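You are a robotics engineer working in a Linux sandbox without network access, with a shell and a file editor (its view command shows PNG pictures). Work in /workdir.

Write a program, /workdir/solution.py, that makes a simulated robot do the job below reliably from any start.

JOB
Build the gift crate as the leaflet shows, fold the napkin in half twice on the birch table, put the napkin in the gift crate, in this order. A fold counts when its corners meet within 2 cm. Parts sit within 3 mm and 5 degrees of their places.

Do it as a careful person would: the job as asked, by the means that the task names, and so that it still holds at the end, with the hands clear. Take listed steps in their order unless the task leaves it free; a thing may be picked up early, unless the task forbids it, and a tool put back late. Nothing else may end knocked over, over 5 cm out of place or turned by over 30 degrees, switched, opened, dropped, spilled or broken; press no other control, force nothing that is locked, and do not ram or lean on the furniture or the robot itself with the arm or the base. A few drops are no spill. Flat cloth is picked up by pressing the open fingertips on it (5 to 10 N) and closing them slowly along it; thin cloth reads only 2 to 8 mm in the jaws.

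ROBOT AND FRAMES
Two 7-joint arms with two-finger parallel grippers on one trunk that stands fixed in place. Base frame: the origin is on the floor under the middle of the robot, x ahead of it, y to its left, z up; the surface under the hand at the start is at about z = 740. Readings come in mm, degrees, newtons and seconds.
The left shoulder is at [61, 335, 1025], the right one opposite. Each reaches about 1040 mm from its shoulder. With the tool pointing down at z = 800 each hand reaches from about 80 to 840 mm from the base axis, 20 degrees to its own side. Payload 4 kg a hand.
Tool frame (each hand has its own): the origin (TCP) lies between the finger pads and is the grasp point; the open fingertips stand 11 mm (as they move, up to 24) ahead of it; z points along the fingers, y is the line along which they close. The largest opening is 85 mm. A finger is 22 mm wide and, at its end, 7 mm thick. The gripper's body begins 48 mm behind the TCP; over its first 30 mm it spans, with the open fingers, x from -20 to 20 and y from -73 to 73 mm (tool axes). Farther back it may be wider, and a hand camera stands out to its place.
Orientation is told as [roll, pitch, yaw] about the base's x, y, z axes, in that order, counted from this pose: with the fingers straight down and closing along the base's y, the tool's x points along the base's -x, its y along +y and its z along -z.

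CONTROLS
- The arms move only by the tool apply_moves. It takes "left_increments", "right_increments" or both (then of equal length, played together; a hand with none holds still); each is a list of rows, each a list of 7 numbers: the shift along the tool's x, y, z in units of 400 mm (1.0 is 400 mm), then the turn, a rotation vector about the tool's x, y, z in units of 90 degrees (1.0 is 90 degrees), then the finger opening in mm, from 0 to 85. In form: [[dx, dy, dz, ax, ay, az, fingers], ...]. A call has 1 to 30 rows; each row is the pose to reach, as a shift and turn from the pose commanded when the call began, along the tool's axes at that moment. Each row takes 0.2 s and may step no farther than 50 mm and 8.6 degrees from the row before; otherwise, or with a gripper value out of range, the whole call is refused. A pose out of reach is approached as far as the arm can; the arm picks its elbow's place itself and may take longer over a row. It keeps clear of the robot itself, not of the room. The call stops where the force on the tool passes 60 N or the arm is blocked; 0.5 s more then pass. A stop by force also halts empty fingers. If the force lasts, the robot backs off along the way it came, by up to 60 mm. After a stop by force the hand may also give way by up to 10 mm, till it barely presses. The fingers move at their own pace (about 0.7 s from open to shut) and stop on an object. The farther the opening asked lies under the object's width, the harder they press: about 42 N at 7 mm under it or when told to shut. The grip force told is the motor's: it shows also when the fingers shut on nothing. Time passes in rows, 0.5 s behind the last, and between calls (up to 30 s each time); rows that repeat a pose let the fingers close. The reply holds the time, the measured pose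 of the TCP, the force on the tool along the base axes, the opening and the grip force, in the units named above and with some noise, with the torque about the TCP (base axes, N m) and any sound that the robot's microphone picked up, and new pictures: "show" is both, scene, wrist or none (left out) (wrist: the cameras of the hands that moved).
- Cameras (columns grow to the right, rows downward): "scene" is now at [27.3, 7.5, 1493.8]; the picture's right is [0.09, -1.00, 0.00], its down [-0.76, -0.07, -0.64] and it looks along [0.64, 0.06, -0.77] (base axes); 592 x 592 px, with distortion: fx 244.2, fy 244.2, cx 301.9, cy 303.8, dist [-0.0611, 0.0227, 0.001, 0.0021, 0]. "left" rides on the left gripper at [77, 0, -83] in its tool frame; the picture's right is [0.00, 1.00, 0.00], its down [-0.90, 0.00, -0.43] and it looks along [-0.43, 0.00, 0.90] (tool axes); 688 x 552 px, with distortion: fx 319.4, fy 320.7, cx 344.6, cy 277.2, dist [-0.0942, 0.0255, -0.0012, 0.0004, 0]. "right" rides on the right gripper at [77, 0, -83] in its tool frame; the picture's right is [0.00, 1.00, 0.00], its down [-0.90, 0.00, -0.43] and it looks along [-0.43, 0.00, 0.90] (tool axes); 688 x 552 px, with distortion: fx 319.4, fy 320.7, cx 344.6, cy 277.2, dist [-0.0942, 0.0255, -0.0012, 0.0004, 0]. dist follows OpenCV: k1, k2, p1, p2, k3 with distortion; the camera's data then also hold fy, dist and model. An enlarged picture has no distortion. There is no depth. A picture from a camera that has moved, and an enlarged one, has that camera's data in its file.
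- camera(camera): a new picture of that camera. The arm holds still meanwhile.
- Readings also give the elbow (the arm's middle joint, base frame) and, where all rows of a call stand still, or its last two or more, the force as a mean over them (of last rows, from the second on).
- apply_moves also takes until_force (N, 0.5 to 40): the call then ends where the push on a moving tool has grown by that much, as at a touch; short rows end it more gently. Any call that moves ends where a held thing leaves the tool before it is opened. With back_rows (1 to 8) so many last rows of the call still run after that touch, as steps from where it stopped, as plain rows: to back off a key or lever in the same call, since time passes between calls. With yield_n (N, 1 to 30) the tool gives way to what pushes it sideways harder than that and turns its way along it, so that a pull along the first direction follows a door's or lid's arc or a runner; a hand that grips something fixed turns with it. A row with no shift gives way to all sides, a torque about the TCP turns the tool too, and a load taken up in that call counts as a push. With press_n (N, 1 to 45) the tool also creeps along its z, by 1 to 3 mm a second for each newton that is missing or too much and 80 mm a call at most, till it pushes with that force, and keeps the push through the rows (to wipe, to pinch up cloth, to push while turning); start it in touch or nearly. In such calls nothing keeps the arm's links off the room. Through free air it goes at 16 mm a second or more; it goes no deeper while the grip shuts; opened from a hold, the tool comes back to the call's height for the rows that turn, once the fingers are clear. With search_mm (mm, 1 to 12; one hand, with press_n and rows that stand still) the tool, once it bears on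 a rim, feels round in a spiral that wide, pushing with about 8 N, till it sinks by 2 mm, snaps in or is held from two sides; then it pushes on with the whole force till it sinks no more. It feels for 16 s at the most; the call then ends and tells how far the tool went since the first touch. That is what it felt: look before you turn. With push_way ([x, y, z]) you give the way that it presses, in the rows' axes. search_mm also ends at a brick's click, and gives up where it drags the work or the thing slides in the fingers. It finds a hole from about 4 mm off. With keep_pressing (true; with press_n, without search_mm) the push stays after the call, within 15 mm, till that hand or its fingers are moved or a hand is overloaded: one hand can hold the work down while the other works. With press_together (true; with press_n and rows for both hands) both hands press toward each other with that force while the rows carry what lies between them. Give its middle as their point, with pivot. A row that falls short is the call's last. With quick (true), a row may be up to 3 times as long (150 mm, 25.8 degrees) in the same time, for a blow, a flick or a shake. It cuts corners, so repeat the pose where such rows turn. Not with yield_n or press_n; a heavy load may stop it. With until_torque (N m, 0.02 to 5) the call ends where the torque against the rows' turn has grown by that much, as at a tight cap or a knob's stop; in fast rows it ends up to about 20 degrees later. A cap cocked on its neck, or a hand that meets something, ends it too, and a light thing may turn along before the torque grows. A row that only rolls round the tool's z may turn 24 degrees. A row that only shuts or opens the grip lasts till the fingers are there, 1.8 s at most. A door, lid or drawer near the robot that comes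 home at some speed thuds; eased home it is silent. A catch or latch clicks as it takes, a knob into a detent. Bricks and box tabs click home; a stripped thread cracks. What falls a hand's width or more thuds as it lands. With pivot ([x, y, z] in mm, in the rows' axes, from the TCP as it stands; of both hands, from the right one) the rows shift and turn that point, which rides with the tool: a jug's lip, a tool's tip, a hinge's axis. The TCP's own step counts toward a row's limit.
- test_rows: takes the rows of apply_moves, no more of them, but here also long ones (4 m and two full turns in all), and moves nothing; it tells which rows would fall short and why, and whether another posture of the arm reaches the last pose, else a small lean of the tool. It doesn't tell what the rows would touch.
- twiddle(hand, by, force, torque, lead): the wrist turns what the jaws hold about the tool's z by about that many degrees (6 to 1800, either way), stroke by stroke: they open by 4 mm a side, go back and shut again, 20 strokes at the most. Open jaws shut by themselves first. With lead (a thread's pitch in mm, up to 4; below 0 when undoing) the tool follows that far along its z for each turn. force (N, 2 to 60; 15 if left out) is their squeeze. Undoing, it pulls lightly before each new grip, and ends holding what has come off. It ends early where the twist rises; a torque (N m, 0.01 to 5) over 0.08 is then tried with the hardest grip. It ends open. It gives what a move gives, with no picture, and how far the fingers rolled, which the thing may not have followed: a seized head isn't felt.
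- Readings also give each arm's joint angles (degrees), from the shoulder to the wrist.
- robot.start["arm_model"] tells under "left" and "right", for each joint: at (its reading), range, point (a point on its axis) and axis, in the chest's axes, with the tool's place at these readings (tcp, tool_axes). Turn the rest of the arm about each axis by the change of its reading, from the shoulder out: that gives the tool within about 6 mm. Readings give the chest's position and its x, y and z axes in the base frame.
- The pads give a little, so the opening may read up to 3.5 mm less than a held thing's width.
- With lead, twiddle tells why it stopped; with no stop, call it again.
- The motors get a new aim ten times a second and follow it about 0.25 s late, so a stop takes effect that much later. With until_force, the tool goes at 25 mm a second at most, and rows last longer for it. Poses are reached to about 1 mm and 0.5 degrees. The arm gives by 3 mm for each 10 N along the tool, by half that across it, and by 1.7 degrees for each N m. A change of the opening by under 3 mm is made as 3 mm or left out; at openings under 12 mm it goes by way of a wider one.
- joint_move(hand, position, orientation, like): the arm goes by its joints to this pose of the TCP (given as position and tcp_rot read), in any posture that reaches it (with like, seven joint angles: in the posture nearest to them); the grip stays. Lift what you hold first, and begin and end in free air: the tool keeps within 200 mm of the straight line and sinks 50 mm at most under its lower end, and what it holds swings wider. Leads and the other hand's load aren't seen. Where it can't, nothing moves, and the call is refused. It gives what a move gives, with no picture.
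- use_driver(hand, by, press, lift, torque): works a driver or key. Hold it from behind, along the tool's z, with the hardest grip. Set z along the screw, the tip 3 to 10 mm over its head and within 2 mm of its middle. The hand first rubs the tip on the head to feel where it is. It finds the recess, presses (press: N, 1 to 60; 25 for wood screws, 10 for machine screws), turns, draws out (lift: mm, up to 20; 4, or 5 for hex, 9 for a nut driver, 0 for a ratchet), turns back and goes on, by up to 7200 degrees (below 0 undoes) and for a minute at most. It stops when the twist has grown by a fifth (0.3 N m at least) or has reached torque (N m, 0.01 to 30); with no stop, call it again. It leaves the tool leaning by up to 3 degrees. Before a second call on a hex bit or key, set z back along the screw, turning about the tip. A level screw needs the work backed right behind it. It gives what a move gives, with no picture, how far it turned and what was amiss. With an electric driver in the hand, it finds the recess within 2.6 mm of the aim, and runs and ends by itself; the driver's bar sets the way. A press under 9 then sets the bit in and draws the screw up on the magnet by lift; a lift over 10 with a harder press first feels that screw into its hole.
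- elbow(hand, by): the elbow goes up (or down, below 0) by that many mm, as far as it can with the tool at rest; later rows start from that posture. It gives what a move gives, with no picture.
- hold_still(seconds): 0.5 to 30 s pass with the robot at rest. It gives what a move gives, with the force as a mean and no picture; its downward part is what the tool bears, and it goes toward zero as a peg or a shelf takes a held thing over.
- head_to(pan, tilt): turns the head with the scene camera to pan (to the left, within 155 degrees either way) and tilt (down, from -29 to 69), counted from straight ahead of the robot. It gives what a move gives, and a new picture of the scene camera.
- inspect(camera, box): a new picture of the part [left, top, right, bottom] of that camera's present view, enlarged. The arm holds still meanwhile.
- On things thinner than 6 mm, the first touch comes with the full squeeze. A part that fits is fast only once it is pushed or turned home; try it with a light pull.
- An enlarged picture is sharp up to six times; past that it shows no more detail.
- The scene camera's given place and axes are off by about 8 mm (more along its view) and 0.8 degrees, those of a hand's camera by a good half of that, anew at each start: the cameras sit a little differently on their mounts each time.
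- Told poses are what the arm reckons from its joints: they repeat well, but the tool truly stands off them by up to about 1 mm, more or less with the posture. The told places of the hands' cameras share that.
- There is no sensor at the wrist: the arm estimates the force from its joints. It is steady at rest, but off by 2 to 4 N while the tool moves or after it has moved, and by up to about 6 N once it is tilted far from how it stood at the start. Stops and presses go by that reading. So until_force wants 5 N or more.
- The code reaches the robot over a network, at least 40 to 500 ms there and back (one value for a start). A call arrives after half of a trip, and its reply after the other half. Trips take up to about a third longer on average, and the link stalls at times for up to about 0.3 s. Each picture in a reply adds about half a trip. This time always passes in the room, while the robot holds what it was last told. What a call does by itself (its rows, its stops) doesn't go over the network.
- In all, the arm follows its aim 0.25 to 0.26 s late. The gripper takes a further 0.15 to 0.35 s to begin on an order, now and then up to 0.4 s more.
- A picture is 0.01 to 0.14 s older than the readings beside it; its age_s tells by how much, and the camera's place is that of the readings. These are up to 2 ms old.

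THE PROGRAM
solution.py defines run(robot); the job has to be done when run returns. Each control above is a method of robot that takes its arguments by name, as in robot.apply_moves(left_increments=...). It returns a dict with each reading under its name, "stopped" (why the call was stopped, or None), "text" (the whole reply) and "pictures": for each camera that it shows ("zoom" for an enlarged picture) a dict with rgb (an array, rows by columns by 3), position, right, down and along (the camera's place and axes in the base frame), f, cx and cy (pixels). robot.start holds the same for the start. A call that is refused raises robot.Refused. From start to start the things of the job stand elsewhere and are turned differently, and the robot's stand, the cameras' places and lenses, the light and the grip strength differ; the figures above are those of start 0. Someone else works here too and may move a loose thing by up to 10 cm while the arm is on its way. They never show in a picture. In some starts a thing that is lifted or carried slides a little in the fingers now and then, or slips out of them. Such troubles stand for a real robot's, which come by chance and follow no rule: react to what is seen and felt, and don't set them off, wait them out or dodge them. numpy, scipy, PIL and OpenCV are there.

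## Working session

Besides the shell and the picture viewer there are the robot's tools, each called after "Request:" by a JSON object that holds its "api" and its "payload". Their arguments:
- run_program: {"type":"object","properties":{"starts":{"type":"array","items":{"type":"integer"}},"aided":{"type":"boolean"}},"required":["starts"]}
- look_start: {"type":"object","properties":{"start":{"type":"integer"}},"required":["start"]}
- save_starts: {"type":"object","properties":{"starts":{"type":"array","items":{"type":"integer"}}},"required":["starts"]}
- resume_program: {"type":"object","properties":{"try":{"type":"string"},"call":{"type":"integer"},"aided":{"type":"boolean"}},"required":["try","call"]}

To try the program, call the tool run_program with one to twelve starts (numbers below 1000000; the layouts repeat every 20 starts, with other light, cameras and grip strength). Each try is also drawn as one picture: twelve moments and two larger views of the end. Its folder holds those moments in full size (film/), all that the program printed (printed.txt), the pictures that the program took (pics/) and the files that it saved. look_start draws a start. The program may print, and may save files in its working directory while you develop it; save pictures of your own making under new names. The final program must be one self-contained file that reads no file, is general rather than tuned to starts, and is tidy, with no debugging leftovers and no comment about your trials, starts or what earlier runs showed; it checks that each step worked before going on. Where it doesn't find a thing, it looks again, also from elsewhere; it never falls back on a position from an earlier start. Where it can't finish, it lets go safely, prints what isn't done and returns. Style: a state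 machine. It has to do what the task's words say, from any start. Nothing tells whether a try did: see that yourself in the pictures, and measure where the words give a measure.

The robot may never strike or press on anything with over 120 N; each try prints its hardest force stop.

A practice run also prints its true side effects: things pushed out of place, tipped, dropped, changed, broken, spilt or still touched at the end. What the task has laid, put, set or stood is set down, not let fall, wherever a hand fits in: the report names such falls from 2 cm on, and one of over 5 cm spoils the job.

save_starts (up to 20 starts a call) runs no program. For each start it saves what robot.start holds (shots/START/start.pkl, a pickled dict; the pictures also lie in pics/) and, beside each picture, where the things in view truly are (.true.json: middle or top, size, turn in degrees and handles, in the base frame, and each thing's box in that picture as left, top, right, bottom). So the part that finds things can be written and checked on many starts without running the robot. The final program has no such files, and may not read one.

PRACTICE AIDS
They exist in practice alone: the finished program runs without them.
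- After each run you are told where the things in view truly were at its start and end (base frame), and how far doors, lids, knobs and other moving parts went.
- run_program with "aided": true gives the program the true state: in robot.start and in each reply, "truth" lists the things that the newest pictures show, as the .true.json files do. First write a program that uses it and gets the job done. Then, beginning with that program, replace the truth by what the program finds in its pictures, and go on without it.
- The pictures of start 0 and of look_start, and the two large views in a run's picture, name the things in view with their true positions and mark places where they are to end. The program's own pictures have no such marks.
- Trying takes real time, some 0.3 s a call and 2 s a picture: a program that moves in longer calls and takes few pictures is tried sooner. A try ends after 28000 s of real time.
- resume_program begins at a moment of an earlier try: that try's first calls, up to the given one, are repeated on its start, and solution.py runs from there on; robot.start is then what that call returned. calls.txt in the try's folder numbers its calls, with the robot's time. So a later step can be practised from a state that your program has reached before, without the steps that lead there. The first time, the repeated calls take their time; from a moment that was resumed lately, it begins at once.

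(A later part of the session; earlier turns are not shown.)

Request:
{"api": "run_program", "payload": {"starts": [3000,3001,3003,3011,3012,3013,3014,3015,3017,3018,3019,3002], "aided": false}}

```text
start 3000: the program ran to its end; ended at 1084 s after 581 calls; force stops 0; side effects: none; picture: runs/148_start3000/film.png
truly, at the start (base frame, mm): gift crate middle [453.0, -53.0, 770.0], turned -102.0 degrees; purple slat middle [298.0, -368.0, 752.0], turned -90.0 degrees; purple slat middle [334.0, -370.0, 752.0], turned -90.0 degrees; orange slat middle [511.0, -368.0, 752.0], turned -90.0 degrees; orange slat middle [547.0, -370.0, 752.0], turned -90.0 degrees; purple slat middle [369.0, -372.0, 752.0], turned -90.0 degrees; purple slat middle [405.0, -368.0, 752.0], turned -90.0 degrees; orange slat middle [582.0, -372.0, 752.0], turned -90.0 degrees; orange slat middle [780.0, -375.0, 744.0], turned -71.0 degrees; purple slat middle [440.0, -370.0, 752.0], turned -90.0 degrees; purple slat middle [476.0, -372.0, 752.0], turned -90.0 degrees; napkin middle [671.0, 378.0, 759.0], its own corners [[612.0, 483.0, 745.0], [576.0, 305.0, 756.0], [726.0, 270.0, 745.0], [768.0, 447.0, 745.0]], 30% lying open; birch table top [548.0, 50.0, 740.0], turned -90.0 degrees; gift crate top [453.0, -53.0, 751.0], turned -102.0 degrees; slat board middle [458.0, -370.0, 744.0], turned -90.0 degrees; crate leaflet middle [725.0, 7.0, 873.0], turned -91.0 degrees
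truly, at the end (base frame, mm): gift crate middle [455.0, -54.0, 770.0], turned -102.0 degrees; purple slat middle [353.0, -32.0, 791.0], turned 78.0 degrees; purple slat middle [557.0, -75.0, 791.0], turned -102.0 degrees; orange slat middle [476.0, 48.0, 764.0], turned 168.0 degrees; orange slat middle [434.0, -156.0, 764.0], turned 168.0 degrees; purple slat middle [352.0, -32.0, 773.0], turned -102.0 degrees; purple slat middle [556.0, -75.0, 773.0], turned -102.0 degrees; orange slat middle [476.0, 47.0, 782.0], turned 168.0 degrees; orange slat middle [434.0, -156.0, 782.0], turned 168.0 degrees; purple slat middle [557.0, -76.0, 755.0], turned -102.0 degrees; purple slat middle [353.0, -33.0, 755.0], turned -102.0 degrees; napkin middle [466.0, -52.0, 758.0], its own corners [[547.0, 9.0, 753.0], [551.0, 6.0, 754.0], [537.0, 10.0, 755.0], [542.0, 10.0, 752.0]], 22% lying open; birch table top [548.0, 50.0, 740.0], turned -90.0 degrees; gift crate top [455.0, -54.0, 751.0], turned -102.0 degrees; crate leaflet middle [725.0, 7.0, 873.0], turned -91.0 degrees; slat board middle [458.0, -370.0, 744.0], turned -90.0 degrees
The crate is built and the folded napkin lies in it.

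start 3001: the program ran to its end; ended at 858 s after 543 calls; force stops 0; side effects: none; picture: runs/148_start3001/film.png
truly, at the start (base frame, mm): gift crate middle [400.0, -20.0, 770.0], turned -73.0 degrees; purple slat middle [218.0, -189.0, 744.0], turned -89.0 degrees; purple slat middle [284.0, -320.0, 752.0], turned -90.0 degrees; orange slat middle [461.0, -318.0, 752.0], turned -90.0 degrees; orange slat middle [497.0, -320.0, 752.0], turned -90.0 degrees; purple slat middle [319.0, -322.0, 752.0], turned -90.0 degrees; purple slat middle [355.0, -318.0, 752.0], turned -90.0 degrees; orange slat middle [636.0, -317.0, 744.0], turned -90.0 degrees; orange slat middle [568.0, -318.0, 752.0], turned -90.0 degrees; purple slat middle [390.0, -320.0, 752.0], turned -90.0 degrees; purple slat middle [426.0, -322.0, 752.0], turned -90.0 degrees; napkin middle [614.0, 462.0, 759.0], its own corners [[556.0, 567.0, 745.0], [519.0, 389.0, 756.0], [669.0, 353.0, 745.0], [712.0, 530.0, 745.0]], 30% lying open; birch table top [498.0, 100.0, 740.0], turned -90.0 degrees; gift crate top [400.0, -20.0, 751.0], turned -73.0 degrees; crate leaflet middle [669.0, 36.0, 873.0], turned -91.0 degrees; slat board middle [408.0, -320.0, 744.0], turned -90.0 degrees
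truly, at the end (base frame, mm): gift crate middle [401.0, -21.0, 770.0], turned -73.0 degrees; purple slat middle [500.0, 8.0, 791.0], turned 107.0 degrees; purple slat middle [302.0, -52.0, 791.0], turned -73.0 degrees; orange slat middle [371.0, 78.0, 764.0], turned -163.0 degrees; orange slat middle [431.0, -121.0, 764.0], turned -163.0 degrees; purple slat middle [302.0, -52.0, 773.0], turned -73.0 degrees; purple slat middle [501.0, 9.0, 773.0], turned -73.0 degrees; orange slat middle [431.0, -120.0, 782.0], turned -163.0 degrees; orange slat middle [372.0, 78.0, 782.0], turned -163.0 degrees; purple slat middle [501.0, 9.0, 755.0], turned -73.0 degrees; purple slat middle [302.0, -51.0, 755.0], turned -73.0 degrees; napkin middle [406.0, -14.0, 755.0], its own corners [[457.0, 81.0, 755.0], [459.0, 80.0, 756.0], [451.0, 77.0, 758.0], [455.0, 82.0, 754.0]], 26% lying open; gift crate top [401.0, -21.0, 751.0], turned -73.0 degrees; crate leaflet middle [669.0, 36.0, 873.0], turned -91.0 degrees; slat board middle [408.0, -320.0, 744.0], turned -90.0 degrees
The crate is built and the folded napkin lies in it.

start 3003: the program ran to its end; ended at 945 s after 563 calls; force stops 0; side effects: none; picture: runs/148_start3003/film.png
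truly, at the start (base frame, mm): gift crate middle [391.0, -134.0, 770.0], turned -84.0 degrees; purple slat middle [248.0, -418.0, 752.0], turned -90.0 degrees; purple slat middle [284.0, -420.0, 752.0], turned -90.0 degrees; orange slat middle [461.0, -418.0, 752.0], turned -90.0 degrees; orange slat middle [497.0, -420.0, 752.0], turned -90.0 degrees; purple slat middle [319.0, -422.0, 752.0], turned -90.0 degrees; purple slat middle [355.0, -418.0, 752.0], turned -90.0 degrees; orange slat middle [532.0, -422.0, 752.0], turned -90.0 degrees; orange slat middle [685.0, -449.0, 744.0], turned -71.0 degrees; purple slat middle [390.0, -420.0, 752.0], turned -90.0 degrees; purple slat middle [426.0, -422.0, 752.0], turned -90.0 degrees; napkin middle [671.0, 365.0, 759.0], its own corners [[601.0, 463.0, 745.0], [585.0, 281.0, 756.0], [739.0, 264.0, 745.0], [760.0, 444.0, 745.0]], 30% lying open; birch table top [498.0, 0.0, 740.0], turned -90.0 degrees; gift crate top [391.0, -134.0, 751.0], turned -84.0 degrees; crate leaflet middle [649.0, -48.0, 873.0], turned -90.0 degrees; slat board middle [408.0, -420.0, 744.0], turned -90.0 degrees
truly, at the end (base frame, mm): gift crate middle [390.0, -134.0, 770.0], turned -84.0 degrees; purple slat middle [286.0, -144.0, 791.0], turned -84.0 degrees; purple slat middle [494.0, -124.0, 791.0], turned 96.0 degrees; orange slat middle [380.0, -30.0, 764.0], turned -175.0 degrees; orange slat middle [401.0, -237.0, 764.0], turned -174.0 degrees; purple slat middle [494.0, -124.0, 773.0], turned -84.0 degrees; purple slat middle [287.0, -144.0, 773.0], turned -84.0 degrees; orange slat middle [380.0, -30.0, 782.0], turned -174.0 degrees; orange slat middle [400.0, -238.0, 782.0], turned -174.0 degrees; purple slat middle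 [494.0, -124.0, 755.0], turned -84.0 degrees; purple slat middle [287.0, -144.0, 755.0], turned -85.0 degrees; napkin middle [393.0, -131.0, 755.0], its own corners [[454.0, -41.0, 752.0], [457.0, -41.0, 753.0], [449.0, -46.0, 757.0], [448.0, -41.0, 752.0]], 26% lying open; birch table top [498.0, 0.0, 740.0], turned -90.0 degrees; gift crate top [390.0, -134.0, 751.0], turned -84.0 degrees; crate leaflet middle [649.0, -48.0, 873.0], turned -90.0 degrees; slat board middle [408.0, -420.0, 744.0], turned -90.0 degrees
The crate is built and the folded napkin lies in it.

start 3011: the program ran to its end; ended at 770 s after 471 calls; force stops 0; side effects: none; picture: runs/148_start3011/film.png
truly, at the start (base frame, mm): gift crate middle [453.0, -188.0, 770.0], turned -94.0 degrees; purple slat middle [293.0, -409.0, 752.0], turned -93.0 degrees; purple slat middle [334.0, -470.0, 752.0], turned -90.0 degrees; orange slat middle [511.0, -468.0, 752.0], turned -90.0 degrees; orange slat middle [547.0, -470.0, 752.0], turned -90.0 degrees; purple slat middle [365.0, -517.0, 752.0], turned 89.0 degrees; purple slat middle [405.0, -468.0, 752.0], turned -90.0 degrees; orange slat middle [582.0, -472.0, 752.0], turned -90.0 degrees; orange slat middle [708.0, -471.0, 744.0], turned 117.0 degrees; purple slat middle [440.0, -470.0, 752.0], turned -90.0 degrees; purple slat middle [476.0, -472.0, 752.0], turned -90.0 degrees; napkin middle [658.0, 317.0, 759.0], its own corners [[584.0, 412.0, 745.0], [576.0, 230.0, 756.0], [730.0, 219.0, 745.0], [743.0, 400.0, 745.0]], 30% lying open; birch table top [548.0, -50.0, 740.0], turned -90.0 degrees; gift crate top [453.0, -188.0, 751.0], turned -94.0 degrees; slat board middle [458.0, -470.0, 744.0],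 turned -90.0 degrees; crate leaflet middle [698.0, -108.0, 873.0], turned -89.0 degrees
truly, at the end (base frame, mm): gift crate middle [452.0, -188.0, 770.0], turned -94.0 degrees; purple slat middle [348.0, -182.0, 791.0], turned 86.0 degrees; purple slat middle [348.0, -181.0, 773.0], turned -93.0 degrees; orange slat middle [458.0, -84.0, 764.0], turned 176.0 degrees; orange slat middle [445.0, -292.0, 764.0], turned 176.0 degrees; purple slat middle [556.0, -195.0, 791.0], turned 86.0 degrees; purple slat middle [555.0, -195.0, 773.0], turned -94.0 degrees; orange slat middle [458.0, -84.0, 782.0], turned 176.0 degrees; orange slat middle [446.0, -292.0, 782.0], turned -4.0 degrees; purple slat middle [556.0, -194.0, 755.0], turned -93.0 degrees; purple slat middle [348.0, -182.0, 755.0], turned -94.0 degrees; napkin middle [455.0, -181.0, 754.0], its own corners [[540.0, -110.0, 754.0], [538.0, -107.0, 755.0], [529.0, -110.0, 756.0], [534.0, -109.0, 752.0]], 26% lying open; birch table top [548.0, -50.0, 740.0], turned -90.0 degrees; gift crate top [452.0, -188.0, 751.0], turned -94.0 degrees; crate leaflet middle [698.0, -108.0, 873.0], turned -89.0 degrees; slat board middle [458.0, -470.0, 744.0], turned -90.0 degrees
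The crate is built and the folded napkin lies in it.

start 3012: the program ran to its end; ended at 214 s after 147 calls; force stops 0; side effects: none; picture: runs/148_start3012/film.png
truly, at the start (base frame, mm): gift crate middle [473.0, -202.0, 770.0], turned -87.0 degrees; purple slat middle [287.0, -407.0, 752.0], turned -96.0 degrees; purple slat middle [334.0, -470.0, 752.0], turned -90.0 degrees; orange slat middle [762.0, -470.0, 744.0], turned 105.0 degrees; orange slat middle [547.0, -470.0, 752.0], turned -90.0 degrees; purple slat middle [369.0, -472.0, 752.0], turned -90.0 degrees; purple slat middle [405.0, -468.0, 752.0], turned -90.0 degrees; orange slat middle [582.0, -472.0, 752.0], turned -90.0 degrees; orange slat middle [618.0, -468.0, 752.0], turned -90.0 degrees; purple slat middle [440.0, -470.0, 752.0], turned -90.0 degrees; purple slat middle [476.0, -472.0, 752.0], turned -90.0 degrees; napkin middle [661.0, 291.0, 759.0], its own corners [[573.0, 373.0, 745.0], [594.0, 192.0, 756.0], [748.0, 205.0, 745.0], [732.0, 386.0, 745.0]], 30% lying open; birch table top [548.0, -50.0, 740.0], turned -90.0 degrees; gift crate top [473.0, -202.0, 751.0], turned -87.0 degrees; slat board middle [458.0, -470.0, 744.0], turned -90.0 degrees; crate leaflet middle [723.0, -96.0, 873.0], turned -92.0 degrees
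truly, at the end (base frame, mm): gift crate middle [475.0, -204.0, 770.0], turned -87.0 degrees; purple slat middle [287.0, -407.0, 752.0], turned -96.0 degrees; purple slat middle [334.0, -470.0, 752.0], turned -90.0 degrees; orange slat middle [762.0, -470.0, 744.0], turned 105.0 degrees; orange slat middle [547.0, -470.0, 752.0], turned -90.0 degrees; purple slat middle [369.0, -472.0, 752.0], turned -90.0 degrees; purple slat middle [405.0, -468.0, 752.0], turned -90.0 degrees; orange slat middle [582.0, -472.0, 752.0], turned -90.0 degrees; orange slat middle [618.0, -468.0, 752.0], turned -90.0 degrees; purple slat middle [372.0, -210.0, 755.0], turned -87.0 degrees; purple slat middle [580.0, -197.0, 755.0], turned -87.0 degrees; napkin middle [661.0, 291.0, 759.0], its own corners [[573.0, 373.0, 745.0], [594.0, 192.0, 756.0], [748.0, 205.0, 745.0], [732.0, 386.0, 745.0]], 30% lying open; birch table top [548.0, -50.0, 740.0], turned -90.0 degrees; gift crate top [475.0, -204.0, 751.0], turned -87.0 degrees; slat board middle [458.0, -470.0, 744.0], turned -90.0 degrees; crate leaflet middle [723.0, -96.0, 873.0], turned -92.0 degrees
Not finished: aim_slat keeps failing; 1 of 10 slats are in place.

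start 3013: the program ran to its end; ended at 746 s after 448 calls; force stops 0; side effects: none; picture: runs/148_start3013/film.png
truly, at the start (base frame, mm): gift crate middle [437.0, -53.0, 770.0], turned -92.0 degrees; purple slat middle [298.0, -445.0, 752.0], turned -91.0 degrees; purple slat middle [334.0, -370.0, 752.0], turned -90.0 degrees; orange slat middle [511.0, -368.0, 752.0], turned -90.0 degrees; orange slat middle [547.0, -370.0, 752.0], turned -90.0 degrees; purple slat middle [369.0, -372.0, 752.0], turned -90.0 degrees; purple slat middle [405.0, -368.0, 752.0], turned -90.0 degrees; orange slat middle [582.0, -372.0, 752.0], turned -90.0 degrees; orange slat middle [626.0, -350.0, 752.0], turned 93.0 degrees; purple slat middle [440.0, -370.0, 752.0], turned -90.0 degrees; purple slat middle [476.0, -372.0, 752.0], turned -90.0 degrees; napkin middle [700.0, 406.0, 759.0], its own corners [[664.0, 521.0, 745.0], [593.0, 354.0, 756.0], [733.0, 289.0, 745.0], [809.0, 453.0, 745.0]], 30% lying open; birch table top [548.0, 50.0, 740.0], turned -90.0 degrees; gift crate top [437.0, -53.0, 751.0], turned -92.0 degrees; slat board middle [458.0, -370.0, 744.0], turned -90.0 degrees; crate leaflet middle [714.0, 4.0, 873.0], turned -93.0 degrees
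truly, at the end (base frame, mm): gift crate middle [437.0, -54.0, 770.0], turned -92.0 degrees; purple slat middle [542.0, -57.0, 791.0], turned -92.0 degrees; purple slat middle [334.0, -51.0, 791.0], turned -92.0 degrees; orange slat middle [440.0, 50.0, 764.0], turned 178.0 degrees; orange slat middle [434.0, -158.0, 764.0], turned 178.0 degrees; purple slat middle [542.0, -57.0, 773.0], turned -92.0 degrees; purple slat middle [333.0, -50.0, 773.0], turned -92.0 degrees; orange slat middle [440.0, 50.0, 782.0], turned 178.0 degrees; orange slat middle [435.0, -157.0, 782.0], turned -2.0 degrees; purple slat middle [541.0, -56.0, 755.0], turned -92.0 degrees; purple slat middle [333.0, -50.0, 755.0], turned -92.0 degrees; napkin middle [441.0, -49.0, 755.0], its own corners [[523.0, 25.0, 754.0], [521.0, 26.0, 755.0], [514.0, 24.0, 756.0], [520.0, 24.0, 753.0]], 26% lying open; birch table top [548.0, 50.0, 740.0], turned -90.0 degrees; gift crate top [437.0, -54.0, 751.0], turned -92.0 degrees; crate leaflet middle [714.0, 4.0, 873.0], turned -93.0 degrees; slat board middle [458.0, -370.0, 744.0], turned -90.0 degrees
The crate is built and the folded napkin lies in it.

start 3014: the program ran to its end; ended at 775 s after 463 calls; force stops 0; side effects: none; picture: runs/148_start3014/film.png
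truly, at the start (base frame, mm): gift crate middle [502.0, -185.0, 770.0], turned -80.0 degrees; purple slat middle [348.0, -468.0, 752.0], turned -90.0 degrees; purple slat middle [384.0, -470.0, 752.0], turned -90.0 degrees; orange slat middle [561.0, -468.0, 752.0], turned -90.0 degrees; orange slat middle [597.0, -470.0, 752.0], turned -90.0 degrees; purple slat middle [419.0, -472.0, 752.0], turned -90.0 degrees; purple slat middle [455.0, -468.0, 752.0], turned -90.0 degrees; orange slat middle [733.0, -479.0, 744.0], turned -98.0 degrees; orange slat middle [668.0, -468.0, 752.0], turned -90.0 degrees; purple slat middle [490.0, -470.0, 752.0], turned -90.0 degrees; purple slat middle [526.0, -472.0, 752.0], turned -90.0 degrees; napkin middle [757.0, 267.0, 759.0], its own corners [[659.0, 336.0, 745.0], [704.0, 160.0, 756.0], [855.0, 194.0, 745.0], [815.0, 371.0, 745.0]], 30% lying open; birch table top [598.0, -50.0, 740.0], turned -90.0 degrees; gift crate top [502.0, -185.0, 751.0], turned -80.0 degrees; slat board middle [508.0, -470.0, 744.0], turned -90.0 degrees; crate leaflet middle [766.0, -105.0, 873.0], turned -91.0 degrees
truly, at the end (base frame, mm): gift crate middle [503.0, -186.0, 770.0], turned -80.0 degrees; purple slat middle [401.0, -203.0, 791.0], turned -80.0 degrees; purple slat middle [605.0, -168.0, 791.0], turned -81.0 degrees; orange slat middle [486.0, -83.0, 764.0], turned -171.0 degrees; orange slat middle [520.0, -288.0, 764.0], turned -170.0 degrees; purple slat middle [400.0, -203.0, 773.0], turned -80.0 degrees; purple slat middle [605.0, -168.0, 773.0], turned -80.0 degrees; orange slat middle [520.0, -288.0, 782.0], turned -170.0 degrees; orange slat middle [485.0, -84.0, 782.0], turned -171.0 degrees; purple slat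 middle [400.0, -203.0, 755.0], turned -80.0 degrees; purple slat middle [606.0, -169.0, 755.0], turned -81.0 degrees; napkin middle [505.0, -177.0, 755.0], its own corners [[563.0, -85.0, 753.0], [568.0, -86.0, 754.0], [561.0, -92.0, 755.0], [559.0, -87.0, 752.0]], 26% lying open; birch table top [598.0, -50.0, 740.0], turned -90.0 degrees; gift crate top [503.0, -186.0, 751.0], turned -80.0 degrees; crate leaflet middle [766.0, -105.0, 873.0], turned -91.0 degrees; slat board middle [508.0, -470.0, 744.0], turned -90.0 degrees
The crate is built and the folded napkin lies in it.

start 3015: the program ran to its end; ended at 866 s after 454 calls; force stops 0; side effects: none; picture: runs/148_start3015/film.png
truly, at the start (base frame, mm): gift crate middle [433.0, -24.0, 770.0], turned -86.0 degrees; purple slat middle [302.0, -312.0, 752.0], turned -93.0 degrees; purple slat middle [337.0, -316.0, 752.0], turned -93.0 degrees; orange slat middle [515.0, -322.0, 752.0], turned -93.0 degrees; orange slat middle [550.0, -326.0, 752.0], turned -93.0 degrees; purple slat middle [373.0, -320.0, 752.0], turned -93.0 degrees; purple slat middle [408.0, -317.0, 752.0], turned -93.0 degrees; orange slat middle [585.0, -330.0, 752.0], turned -93.0 degrees; orange slat middle [655.0, -403.0, 749.0], turned -78.0 degrees; purple slat middle [444.0, -321.0, 752.0], turned -93.0 degrees; purple slat middle [479.0, -325.0, 752.0], turned -93.0 degrees; napkin middle [700.0, 444.0, 759.0], its own corners [[596.0, 504.0, 745.0], [657.0, 332.0, 756.0], [804.0, 380.0, 745.0], [748.0, 552.0, 745.0]], 30% lying open; birch table top [548.0, 100.0, 740.0], turned -90.0 degrees; gift crate top [433.0, -24.0, 751.0], turned -86.0 degrees; slat board middle [461.0, -322.0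, 744.0], turned -93.0 degrees; crate leaflet middle [726.0, 45.0, 873.0], turned -90.0 degrees
truly, at the end (base frame, mm): gift crate middle [433.0, -24.0, 770.0], turned -87.0 degrees; purple slat middle [329.0, -30.0, 791.0], turned -87.0 degrees; purple slat middle [537.0, -17.0, 791.0], turned -87.0 degrees; orange slat middle [427.0, 80.0, 764.0], turned -177.0 degrees; orange slat middle [439.0, -128.0, 764.0], turned -177.0 degrees; purple slat middle [330.0, -30.0, 773.0], turned -87.0 degrees; purple slat middle [537.0, -18.0, 773.0], turned -87.0 degrees; orange slat middle [427.0, 80.0, 782.0], turned -177.0 degrees; orange slat middle [439.0, -128.0, 782.0], turned -177.0 degrees; purple slat middle [537.0, -18.0, 755.0], turned -87.0 degrees; purple slat middle [329.0, -30.0, 755.0], turned -87.0 degrees; napkin middle [437.0, -17.0, 754.0], its own corners [[511.0, 62.0, 752.0], [513.0, 63.0, 753.0], [505.0, 59.0, 760.0], [507.0, 64.0, 752.0]], 26% lying open; birch table top [548.0, 100.0, 740.0], turned -90.0 degrees; gift crate top [433.0, -24.0, 751.0], turned -87.0 degrees; crate leaflet middle [726.0, 45.0, 873.0], turned -90.0 degrees; slat board middle [461.0, -322.0, 744.0], turned -93.0 degrees
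The crate is built and the folded napkin lies in it.

start 3017: the program ran to its end; ended at 1134 s after 627 calls; force stops 0; side effects: none; picture: runs/148_start3017/film.png
truly, at the start (base frame, mm): gift crate middle [406.0, -104.0, 770.0], turned -93.0 degrees; purple slat middle [252.0, -412.0, 752.0], turned -90.0 degrees; purple slat middle [287.0, -414.0, 752.0], turned -90.0 degrees; orange slat middle [465.0, -413.0, 752.0], turned -90.0 degrees; orange slat middle [500.0, -415.0, 752.0], turned -90.0 degrees; purple slat middle [323.0, -416.0, 752.0], turned -90.0 degrees; purple slat middle [358.0, -412.0, 752.0], turned -90.0 degrees; orange slat middle [536.0, -417.0, 752.0], turned -90.0 degrees; orange slat middle [571.0, -414.0, 752.0], turned -90.0 degrees; purple slat middle [394.0, -415.0, 752.0], turned -90.0 degrees; purple slat middle [429.0, -417.0, 752.0], turned -90.0 degrees; napkin middle [630.0, 402.0, 759.0], its own corners [[591.0, 515.0, 745.0], [524.0, 346.0, 756.0], [667.0, 285.0, 745.0], [738.0, 452.0, 745.0]], 30% lying open; birch table top [498.0, 0.0, 740.0], turned -90.0 degrees; gift crate top [406.0, -104.0, 751.0], turned -93.0 degrees; slat board middle [411.0, -415.0, 744.0], turned -90.0 degrees; crate leaflet middle [646.0, -44.0, 873.0], turned -89.0 degrees
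truly, at the end (base frame, mm): gift crate middle [406.0, -104.0, 770.0], turned -93.0 degrees; purple slat middle [303.0, -98.0, 791.0], turned 87.0 degrees; purple slat middle [511.0, -109.0, 791.0], turned 87.0 degrees; orange slat middle [412.0, 0.0, 764.0], turned 177.0 degrees; orange slat middle [400.0, -208.0, 764.0], turned 177.0 degrees; purple slat middle [511.0, -109.0, 773.0], turned -93.0 degrees; purple slat middle [303.0, -99.0, 773.0], turned -93.0 degrees; orange slat middle [412.0, 0.0, 782.0], turned 177.0 degrees; orange slat middle [401.0, -208.0, 782.0], turned 177.0 degrees; purple slat middle [510.0, -109.0, 755.0], turned -93.0 degrees; purple slat middle [303.0, -99.0, 755.0], turned -93.0 degrees; napkin middle [414.0, -95.0, 754.0], its own corners [[500.0, -21.0, 753.0], [497.0, -23.0, 754.0], [486.0, -24.0, 755.0], [492.0, -22.0, 752.0]], 27% lying open; birch table top [498.0, 0.0, 740.0], turned -90.0 degrees; gift crate top [406.0, -104.0, 751.0], turned -93.0 degrees; crate leaflet middle [646.0, -44.0, 873.0], turned -89.0 degrees; slat board middle [411.0, -415.0, 744.0], turned -90.0 degrees
The crate is built and the folded napkin lies in it.

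start 3018: the program ran to its end; ended at 766 s after 437 calls; force stops 0; side effects: none; picture: runs/148_start3018/film.png
truly, at the start (base frame, mm): gift crate middle [508.0, -194.0, 770.0], turned -94.0 degrees; purple slat middle [347.0, -391.0, 752.0], turned 91.0 degrees; purple slat middle [384.0, -470.0, 752.0], turned -90.0 degrees; orange slat middle [561.0, -468.0, 752.0], turned -90.0 degrees; orange slat middle [597.0, -470.0, 752.0], turned -90.0 degrees; purple slat middle [419.0, -472.0, 752.0], turned -90.0 degrees; purple slat middle [455.0, -468.0, 752.0], turned -90.0 degrees; orange slat middle [632.0, -472.0, 752.0], turned -90.0 degrees; orange slat middle [668.0, -468.0, 752.0], turned -90.0 degrees; purple slat middle [490.0, -470.0, 752.0], turned -90.0 degrees; purple slat middle [526.0, -472.0, 752.0], turned -90.0 degrees; napkin middle [756.0, 280.0, 759.0], its own corners [[660.0, 352.0, 745.0], [700.0, 174.0, 756.0], [852.0, 204.0, 745.0], [817.0, 382.0, 745.0]], 30% lying open; birch table top [598.0, -50.0, 740.0], turned -90.0 degrees; gift crate top [508.0, -194.0, 751.0], turned -94.0 degrees; slat board middle [508.0, -470.0, 744.0], turned -90.0 degrees; crate leaflet middle [766.0, -102.0, 873.0], turned -94.0 degrees
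truly, at the end (base frame, mm): gift crate middle [509.0, -194.0, 770.0], turned -94.0 degrees; purple slat middle [405.0, -188.0, 791.0], turned 86.0 degrees; purple slat middle [612.0, -201.0, 791.0], turned -94.0 degrees; orange slat middle [516.0, -91.0, 764.0], turned 176.0 degrees; orange slat middle [501.0, -298.0, 764.0], turned 176.0 degrees; purple slat middle [405.0, -187.0, 773.0], turned -94.0 degrees; purple slat middle [612.0, -202.0, 773.0], turned -94.0 degrees; orange slat middle [516.0, -91.0, 782.0], turned 176.0 degrees; orange slat middle [501.0, -298.0, 782.0], turned 176.0 degrees; purple slat middle [613.0, -202.0, 755.0], turned -94.0 degrees; purple slat middle [405.0, -187.0, 755.0], turned -94.0 degrees; napkin middle [512.0, -188.0, 755.0], its own corners [[592.0, -116.0, 752.0], [596.0, -115.0, 753.0], [586.0, -118.0, 756.0], [589.0, -113.0, 752.0]], 26% lying open; birch table top [598.0, -50.0, 740.0], turned -90.0 degrees; gift crate top [509.0, -194.0, 751.0], turned -94.0 degrees; crate leaflet middle [766.0, -102.0, 873.0], turned -94.0 degrees; slat board middle [508.0, -470.0, 744.0], turned -90.0 degrees
The crate is built and the folded napkin lies in it.

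start 3019: the program ran to its end; ended at 777 s after 521 calls; force stops 0; side effects: none; picture: runs/148_start3019/film.png
truly, at the start (base frame, mm): gift crate middle [451.0, -59.0, 770.0], turned -77.0 degrees; purple slat middle [298.0, -368.0, 752.0], turned -90.0 degrees; purple slat middle [334.0, -370.0, 752.0], turned -90.0 degrees; orange slat middle [511.0, -368.0, 752.0], turned -90.0 degrees; orange slat middle [547.0, -370.0, 752.0], turned -90.0 degrees; purple slat middle [369.0, -372.0, 752.0], turned -90.0 degrees; purple slat middle [405.0, -368.0, 752.0], turned -90.0 degrees; orange slat middle [739.0, -351.0, 744.0], turned 67.0 degrees; orange slat middle [602.0, -467.0, 752.0], turned 78.0 degrees; purple slat middle [440.0, -370.0, 752.0], turned -90.0 degrees; purple slat middle [476.0, -372.0, 752.0], turned -90.0 degrees; napkin middle [723.0, 342.0, 759.0], its own corners [[662.0, 445.0, 745.0], [630.0, 266.0, 756.0], [782.0, 235.0, 745.0], [818.0, 413.0, 745.0]], 30% lying open; birch table top [548.0, 50.0, 740.0], turned -90.0 degrees; gift crate top [451.0, -59.0, 751.0], turned -77.0 degrees; slat board middle [458.0, -370.0, 744.0], turned -90.0 degrees; crate leaflet middle [713.0, -3.0, 873.0], turned -87.0 degrees
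truly, at the end (base frame, mm): gift crate middle [450.0, -59.0, 770.0], turned -76.0 degrees; purple slat middle [349.0, -83.0, 791.0], turned 103.0 degrees; purple slat middle [551.0, -35.0, 791.0], turned -76.0 degrees; orange slat middle [426.0, 42.0, 764.0], turned -167.0 degrees; orange slat middle [475.0, -161.0, 764.0], turned -166.0 degrees; purple slat middle [349.0, -84.0, 773.0], turned -76.0 degrees; purple slat middle [551.0, -34.0, 773.0], turned -76.0 degrees; orange slat middle [475.0, -160.0, 782.0], turned 13.0 degrees; orange slat middle [426.0, 43.0, 782.0], turned 14.0 degrees; purple slat middle [349.0, -84.0, 755.0], turned -76.0 degrees; purple slat middle [552.0, -35.0, 755.0], turned -76.0 degrees; napkin middle [459.0, -54.0, 757.0], its own corners [[519.0, 34.0, 753.0], [514.0, 38.0, 753.0], [502.0, 35.0, 762.0], [513.0, 33.0, 752.0]], 24% lying open; birch table top [548.0, 50.0, 740.0], turned -90.0 degrees; gift crate top [450.0, -59.0, 751.0], turned -76.0 degrees; crate leaflet middle [713.0, -3.0, 873.0], turned -87.0 degrees; slat board middle [458.0, -370.0, 744.0], turned -90.0 degrees
The crate is built and the folded napkin lies in it.

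start 3002: the program ran to its end; ended at 833 s after 483 calls; force stops 0; side effects: none; picture: runs/148_start3002/film.png
truly, at the start (base frame, mm): gift crate middle [412.0, -24.0, 770.0], turned -102.0 degrees; purple slat middle [248.0, -318.0, 752.0], turned -90.0 degrees; purple slat middle [284.0, -320.0, 752.0], turned -90.0 degrees; orange slat middle [461.0, -318.0, 752.0], turned -90.0 degrees; orange slat middle [673.0, -325.0, 744.0], turned 87.0 degrees; purple slat middle [319.0, -322.0, 752.0], turned -90.0 degrees; purple slat middle [355.0, -318.0, 752.0], turned -90.0 degrees; orange slat middle [532.0, -322.0, 752.0], turned -90.0 degrees; orange slat middle [568.0, -318.0, 752.0], turned -90.0 degrees; purple slat middle [390.0, -320.0, 752.0], turned -90.0 degrees; purple slat middle [426.0, -322.0, 752.0], turned -90.0 degrees; napkin middle [661.0, 436.0, 759.0], its own corners [[597.0, 538.0, 745.0], [570.0, 358.0, 756.0], [722.0, 331.0, 745.0], [755.0, 509.0, 745.0]], 30% lying open; birch table top [498.0, 100.0, 740.0], turned -90.0 degrees; gift crate top [412.0, -24.0, 751.0], turned -102.0 degrees; crate leaflet middle [676.0, 55.0, 873.0], turned -90.0 degrees; slat board middle [408.0, -320.0, 744.0], turned -90.0 degrees
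truly, at the end (base frame, mm): gift crate middle [412.0, -23.0, 770.0], turned -102.0 degrees; purple slat middle [311.0, -1.0, 791.0], turned 78.0 degrees; purple slat middle [514.0, -46.0, 791.0], turned -102.0 degrees; orange slat middle [434.0, 78.0, 764.0], turned 168.0 degrees; orange slat middle [389.0, -124.0, 782.0], turned -12.0 degrees; purple slat middle [311.0, -1.0, 773.0], turned -102.0 degrees; purple slat middle [513.0, -46.0, 773.0], turned -103.0 degrees; orange slat middle [390.0, -125.0, 764.0], turned 168.0 degrees; orange slat middle [435.0, 78.0, 782.0], turned 168.0 degrees; purple slat middle [513.0, -46.0, 755.0], turned -102.0 degrees; purple slat middle [311.0, -1.0, 755.0], turned -102.0 degrees; napkin middle [424.0, -20.0, 759.0], its own corners [[514.0, 43.0, 754.0], [501.0, 42.0, 753.0], [498.0, 43.0, 756.0], [503.0, 42.0, 752.0]], 23% lying open; birch table top [498.0, 100.0, 740.0], turned -90.0 degrees; gift crate top [412.0, -23.0, 751.0], turned -102.0 degrees; crate leaflet middle [676.0, 55.0, 873.0], turned -90.0 degrees; slat board middle [408.0, -320.0, 744.0], turned -90.0 degrees
The crate is built and the folded napkin lies in it.
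```

```bash
cd /workdir; cat runs/148_start3012/printed.txt; cut -c1-170 runs/148_start3012/calls.txt | sed -n 25,150p; ls runs/148_start3012/pics | tr '\n' ' '
```

```text
Not finished: aim_slat keeps failing; 1 of 10 slats are in place.
25 58.2 s apply_moves
26 58.3 s camera
27 60.2 s apply_moves
28 61.2 s apply_moves
29 63.3 s apply_moves
30 64.9 s apply_moves
31 66.9 s apply_moves
32 69.3 s apply_moves
33 69.5 s camera
34 71.5 s apply_moves
35 72.3 s apply_moves
36 74.3 s apply_moves
37 74.5 s camera
38 77.7 s apply_moves
39 79.7 s apply_moves
40 80.7 s apply_moves
41 82.7 s apply_moves
42 82.8 s camera
43 86.0 s apply_moves
44 86.2 s camera
45 88.1 s apply_moves
46 88.3 s camera
47 89.8 s apply_moves
48 90.8 s apply_moves
49 92.4 s apply_moves
50 93.2 s apply_moves
51 94.1 s apply_moves
52 94.9 s apply_moves
53 97.0 s apply_moves
54 98.8 s apply_moves
55 100.0 s apply_moves
56 102.5 s apply_moves
57 102.6 s camera
58 104.6 s apply_moves
59 105.5 s apply_moves
60 106.3 s apply_moves
61 107.1 s apply_moves
62 108.0 s apply_moves
63 110.2 s apply_moves
64 110.3 s camera
65 112.1 s apply_moves
66 113.5 s apply_moves
67 113.6 s camera
68 115.6 s apply_moves
69 116.4 s apply_moves
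70 117.3 s apply_moves
71 118.2 s apply_moves
72 119.0 s apply_moves
73 120.8 s apply_moves
74 120.9 s camera
75 122.3 s apply_moves
76 123.7 s apply_moves
77 123.8 s camera
78 125.0 s apply_moves
79 126.3 s apply_moves
80 127.6 s apply_moves
81 129.0 s apply_moves
82 130.1 s apply_moves
83 132.4 s joint_move
84 134.2 s apply_moves
85 134.4 s camera
86 136.2 s apply_moves
87 136.3 s camera
88 138.9 s apply_moves
89 139.1 s camera
90 142.4 s apply_moves
91 142.6 s camera
92 144.7 s apply_moves
93 144.8 s camera
94 149.8 s apply_moves
95 150.9 s apply_moves
96 151.9 s apply_moves
97 152.7 s apply_moves
98 153.6 s apply_moves
99 154.4 s apply_moves
100 155.2 s apply_moves
101 157.4 s apply_moves
102 159.0 s apply_moves
103 160.2 s apply_moves
104 161.5 s apply_moves
105 161.6 s camera
106 163.6 s apply_moves
107 165.2 s apply_moves
108 165.4 s camera
109 166.7 s apply_moves
110 167.9 s apply_moves
111 168.1 s camera
112 170.1 s apply_moves
113 170.9 s apply_moves
114 171.8 s apply_moves
115 172.6 s apply_moves
116 173.6 s apply_moves
117 175.2 s apply_moves
118 175.3 s camera
119 176.7 s apply_moves
120 178.1 s apply_moves
121 178.2 s camera
122 180.2 s apply_moves
123 181.2 s apply_moves
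124 183.3 s apply_moves
125 183.7 s camera
126 185.3 s apply_moves
127 186.7 s apply_moves
128 186.8 s camera
129 188.8 s apply_moves
130 189.7 s apply_moves
131 191.7 s apply_moves
132 191.8 s camera
133 193.4 s apply_moves
134 194.8 s apply_moves
135 195.0 s camera
136 197.0 s apply_moves
137 197.9 s apply_moves
138 198.7 s apply_moves
139 199.6 s apply_moves
140 200.4 s apply_moves
141 202.1 s apply_moves
142 202.3 s camera
143 203.7 s apply_moves
144 210.1 s apply_moves
145 211.7 s apply_moves
146 212.6 s apply_moves
147 214.2 s apply_moves
000_left.json 000_left.png 000_right.json 000_right.png 000_scene.json 000_scene.png 006_right.json 006_right.png 009_right.json 009_right.png 011_right.json 011_right.png 014_right.json 014_right.png 016_right.json 016_right.png 019_right.json 019_right.png 023_right.json 023_right.png 025_right.json 025_right.png 028_right.json 028_right.png 030_right.json 030_right.png 033_right.json 033_right.png 042_right.json 042_right.png 046_right.json 046_right.png 053_right.json 053_right.png 056_right.json 056_right.png 058_right.json 058_right.png 071_right.json 071_right.png 080_right.json 080_right.png 083_right.json 083_right.png 091_right.json 091_right.png 095_right.json 095_right.png 104_right.json 104_right.png 106_right.json 106_right.png 108_right.json 108_right.png 111_right.json 111_right.png 113_right.json 113_right.png 127_right.json 127_right.png 130_right.json 130_right.png 134_right.json 134_right.png 141_right.json 141_right.png 145_right.json 145_right.png 149_right.json 149_right.png 152_right.json 152_right.png 157_right.json 157_right.png 160_right.json 160_right.png 168_right.json 168_right.png 
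```

```bash
cd /workdir; ls src; grep -n "^def \|^class \|    def " solution.py | sed -n 1,220p
```

```text
a_core.py
b_slats.py
c_crate.py
d_cloth.py
f_build.py
g_fold.py
z_run.py
24:class Trouble(Exception):
28:class Interrupted(Exception):
34:def unit(v):
39:def dist(a, b):
43:def heading(yaw):
47:def yaw_of(v):
51:def nearest_turn(angle, to, period=360.0):
56:def at_height(p, z):
60:def turn(axis, angle):
64:def tool_axes(yaw, lean=0.0):
69:def fingertip_reach(opening):
76:class View:
79:    def __init__(self, picture, mount=np.zeros(6), cast=np.zeros(2)):
89:    def set_mount(self, mount):
94:    def _distort(self, x, y):
101:    def project(self, points):
107:    def ray(self, pixels):
114:    def shows(self, points, margin=2):
119:    def mm_per_pixel(self, point):
122:    def colours(self, points):
125:    def tints(self, points):
132:    def outline_fit(self, points, tangents, shifts, faint):
146:def square_of_shifts(span, step):
151:def sample(image, pixels):
159:def ramp(values, zero, one):
163:class Grid:
166:    def __init__(self, low, high, z, step):
172:    def point(self, cells):
176:    def cell(self, points):
179:    def read(self, image, points):
183:def colour_cast(view, bare):
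188:def peak(scores):
201:class Hand:
204:    def __init__(self, robot, side):
212:    def note(self, reply):
220:    def pose(self):
224:    def tip(self):
228:    def holds(self):
231:    def wrist_yaw(self, axes):
235:    def reaches(self, position, axes):
240:    def within_reach(self, point, axes, ahead=24.0):
251:    def passable(self, position, axes):
261:    def way(self, start, end):
266:        def pose_at(share):
272:    def path(self, stops, step=40.0, swing=8.0):
281:    def row(self, pose):
286:    def command(self, poses, **options):
289:    def go(self, *stops, opening=None, step=40.0):
302:    def feel(self, position, axes, force=6.0, step=2.5):
307:    def settle(self, position, axes):
315:    def rise(self, z, step=40.0):
319:    def grip(self, opening):
323:    def take_posture(self, position, yaw):
330:    def look(self):
333:    def look_closer(self, view, points, margin):
343:def command_all(poses, **options):
353:def go_together(hands, stops, step):
382:class Slat:
385:    def __init__(self, colour, holes):
390:    def axes(self, up=UP):
395:    def points(self, along, across=0.0, above=0.0):
398:    def reversed(self):
401:    def matches(self, other):
404:    def gap_to(self, points):
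412:def paint(view, points, colour):
422:def silhouettes(view, slats):
434:def find_slats(view, grid, built=(), colours=("purple", "orange")):
457:def best_bar(points, weights):
475:def find_stray_slat(views, grid, colour, known):
479:    def evidence(view, mask, points):
501:    def changed(by):
504:    def misfit(by):
521:def see_hole(view, colour, guess, reach, normal=UP):
540:def calibrate(views, slats):
553:        def errors(values):
571:def measure_slat(sightings):
583:    def errors(values):
592:def centre_line(view, pose, colour):
617:def see_held_slat(view, pose, expected):
654:class Crate:
657:    def __init__(self, middle, yaw):
660:    def pegs(self):
663:    def place_of(self, step):
668:    def covers(self, points, margin=0.0):
673:def slid_mean(image, offsets):
682:def find_crate(view, grid, built, about_yaw):
711:def peg_outline(view, foot, covered):
725:def peg_in_hole(view, foot, slat_top):
731:def fit_crate(views, crate, built, reach, pegs):
748:    def peg_fits(changes):
765:def see_peg_tip(view, guess, reach):
777:def calibrate_on_pegs(views, crate):
781:    def tips(values):
787:        def errors(values):
797:def slat_sits(view, place):
816:class Stand:
819:    def __init__(self, corner, yaw):
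822:    def gap_to(self, points):
828:    def gap_to_hand(self, position, axes, balls=HAND_BALLS):
831:    def in_front(self, position, room=140.0):
836:def paper(red, blue):
840:def find_stand(views, table_z):
872:def yellow(view, points):
878:def table_edge(view, inside, outward, length, grain):
890:class Tray:
891:    def __init__(self, middle, yaw):
894:    def gap_to(self, points):
900:def find_tray(view, about, reach):
920:class Cloth:
923:    def __init__(self, view, grid, allowed):
944:    def found(self):
948:    def folds(self):
955:    def weave(self):
961:    def lattice(self, middles):
981:    def farthest(self, yaw, inset, least_x=0.0):
987:    def profile(self, image, point, way, steps, half_width):
992:    def border(self, point, outward, half_width=14.0):
998:    def size(self, way):
1001:    def stripe(self, point, across, reach=19.0):
1008:    def to_hem(self, way):
1010:        def whiteness(outward):
1017:    def still_shows_in(self, view, last_y=np.inf):
1042:def planned_hold(colour, offset, lean):
1049:def pose_for(slat, hold):
1055:def raised(pose, by):
1059:class Builder:
1062:    def __init__(self, work, then):
1072:    def colour(self):
1075:    def built(self):
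1078:    def travel(self, pose, opening=None):
1084:    def look_from(self, station):
1089:    def note_slats(self, view):
1097:    def get_to_know(self):
1130:    def survey(self):
1142:    def best_grasp(self, slat, room=None):
1169:    def fit_to_place(hold):
1173:    def choose_slat(self):
1189:    def look_at_slat(self, aside, height):
1207:    def inspect_slat(self):
1216:    def search_round(self, point):
1233:    def search_round_slat(self):
1236:    def search_crate(self):
1239:    def plan_grasp(self, slat, views):
1255:        def room(way, offset):
1266:    def draw_slat_out(self):
1279:    def take_slat(self):
1299:    def on_edge(self):
1303:    def carry_on(self):
1306:    def check_hold(self, view):
1313:    def regrip_slat(self):
1337:    def aim_slat(self):
1358:    def thread_slat(self):
1382:    def seat_slat(self):
1395:    def check_slat(self):
1406:    def recover(self):
1428:def rolled(yaw, roll):
1433:def closing_rows(widths):
1438:def gap_between(first, second):
1444:class Carry:
1450:    def __init__(self, left, right):
1457:    def middle(self):
1461:    def yaw(self):
1465:    def span(self):
1468:    def poses(self, stop):
1473:    def go(self, *stops, step=12.0):
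1484:    def firm(self):
1488:class Folder:
1491:    def __init__(self, work):
1503:    def over_table(self, x, y, height):
1506:    def from_edge(self, ahead, y, height):
1509:    def travel(self, hand, pose, opening=None):
1512:    def park_right(self):
1516:    def look_at(self, point, yaw, distance, opening=85):
1520:    def cloth_in(self, view, height=2.0):
1526:    def survey(self, point, distance, height=2.0):
1535:    def on_table(self, hand, point, yaw, opening):
1544:    def hover(self, poses, opening):
1552:    def touch_down(self, poses, height):
1558:    def pinch(self, cloth, points):
1579:    def shove_up(self, cloth, edge, outward, inset):
1588:        def pose_at(width):
1607:    def pat(self, middle, along):
1617:    def withdraw(self):
1624:    def let_go(self, brush=UP):
1631:    def draw_apart(self, starts, ends):
1633:        def poses_at(points, lean):
1653:    def spread_corners(self):
1662:    def get_to_know(self):
1688:    def draw_out(self):
1715:    def spread_near(self):
1728:    def spread_far(self):
1738:    def pinch_middle(self):
1757:    def lay_half(self):
1773:    def pinch_half(self):
1799:    def lay_quarter(self):
1813:    def smooth_quarter(self):
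1822:    def slide_to_edge(self):
1846:    def take_by_faces(self):
1863:        def lower_tip_at(beyond, height, width=opening):
1884:    def lay_in_crate(self):
1888:        def over_crate(beside, height, roll=0):
1907:    def check_crate(self):
1924:    def take_stock(self):
1935:    def recover(self):
1957:class Work:
1960:    def __init__(self, robot):
1968:    def note_progress(self, text):
1972:    def travel(self, hand, pose, lowest, opening=None, balls=HAND_BALLS):
1989:    def measure_crate(self, hand, view, guess, built, reach, pegs=(0, 1, 2, 3)):
2001:    def locate_crate(self, hand, built, about_yaw, views=()):
2023:    def reset_arm(self, hand):
2035:    def keep_posture(self, hand):
2040:    def make_ready(self):
2047:    def recover(self):
2050:    def let_go_safely(self):
2062:def run(robot):
```

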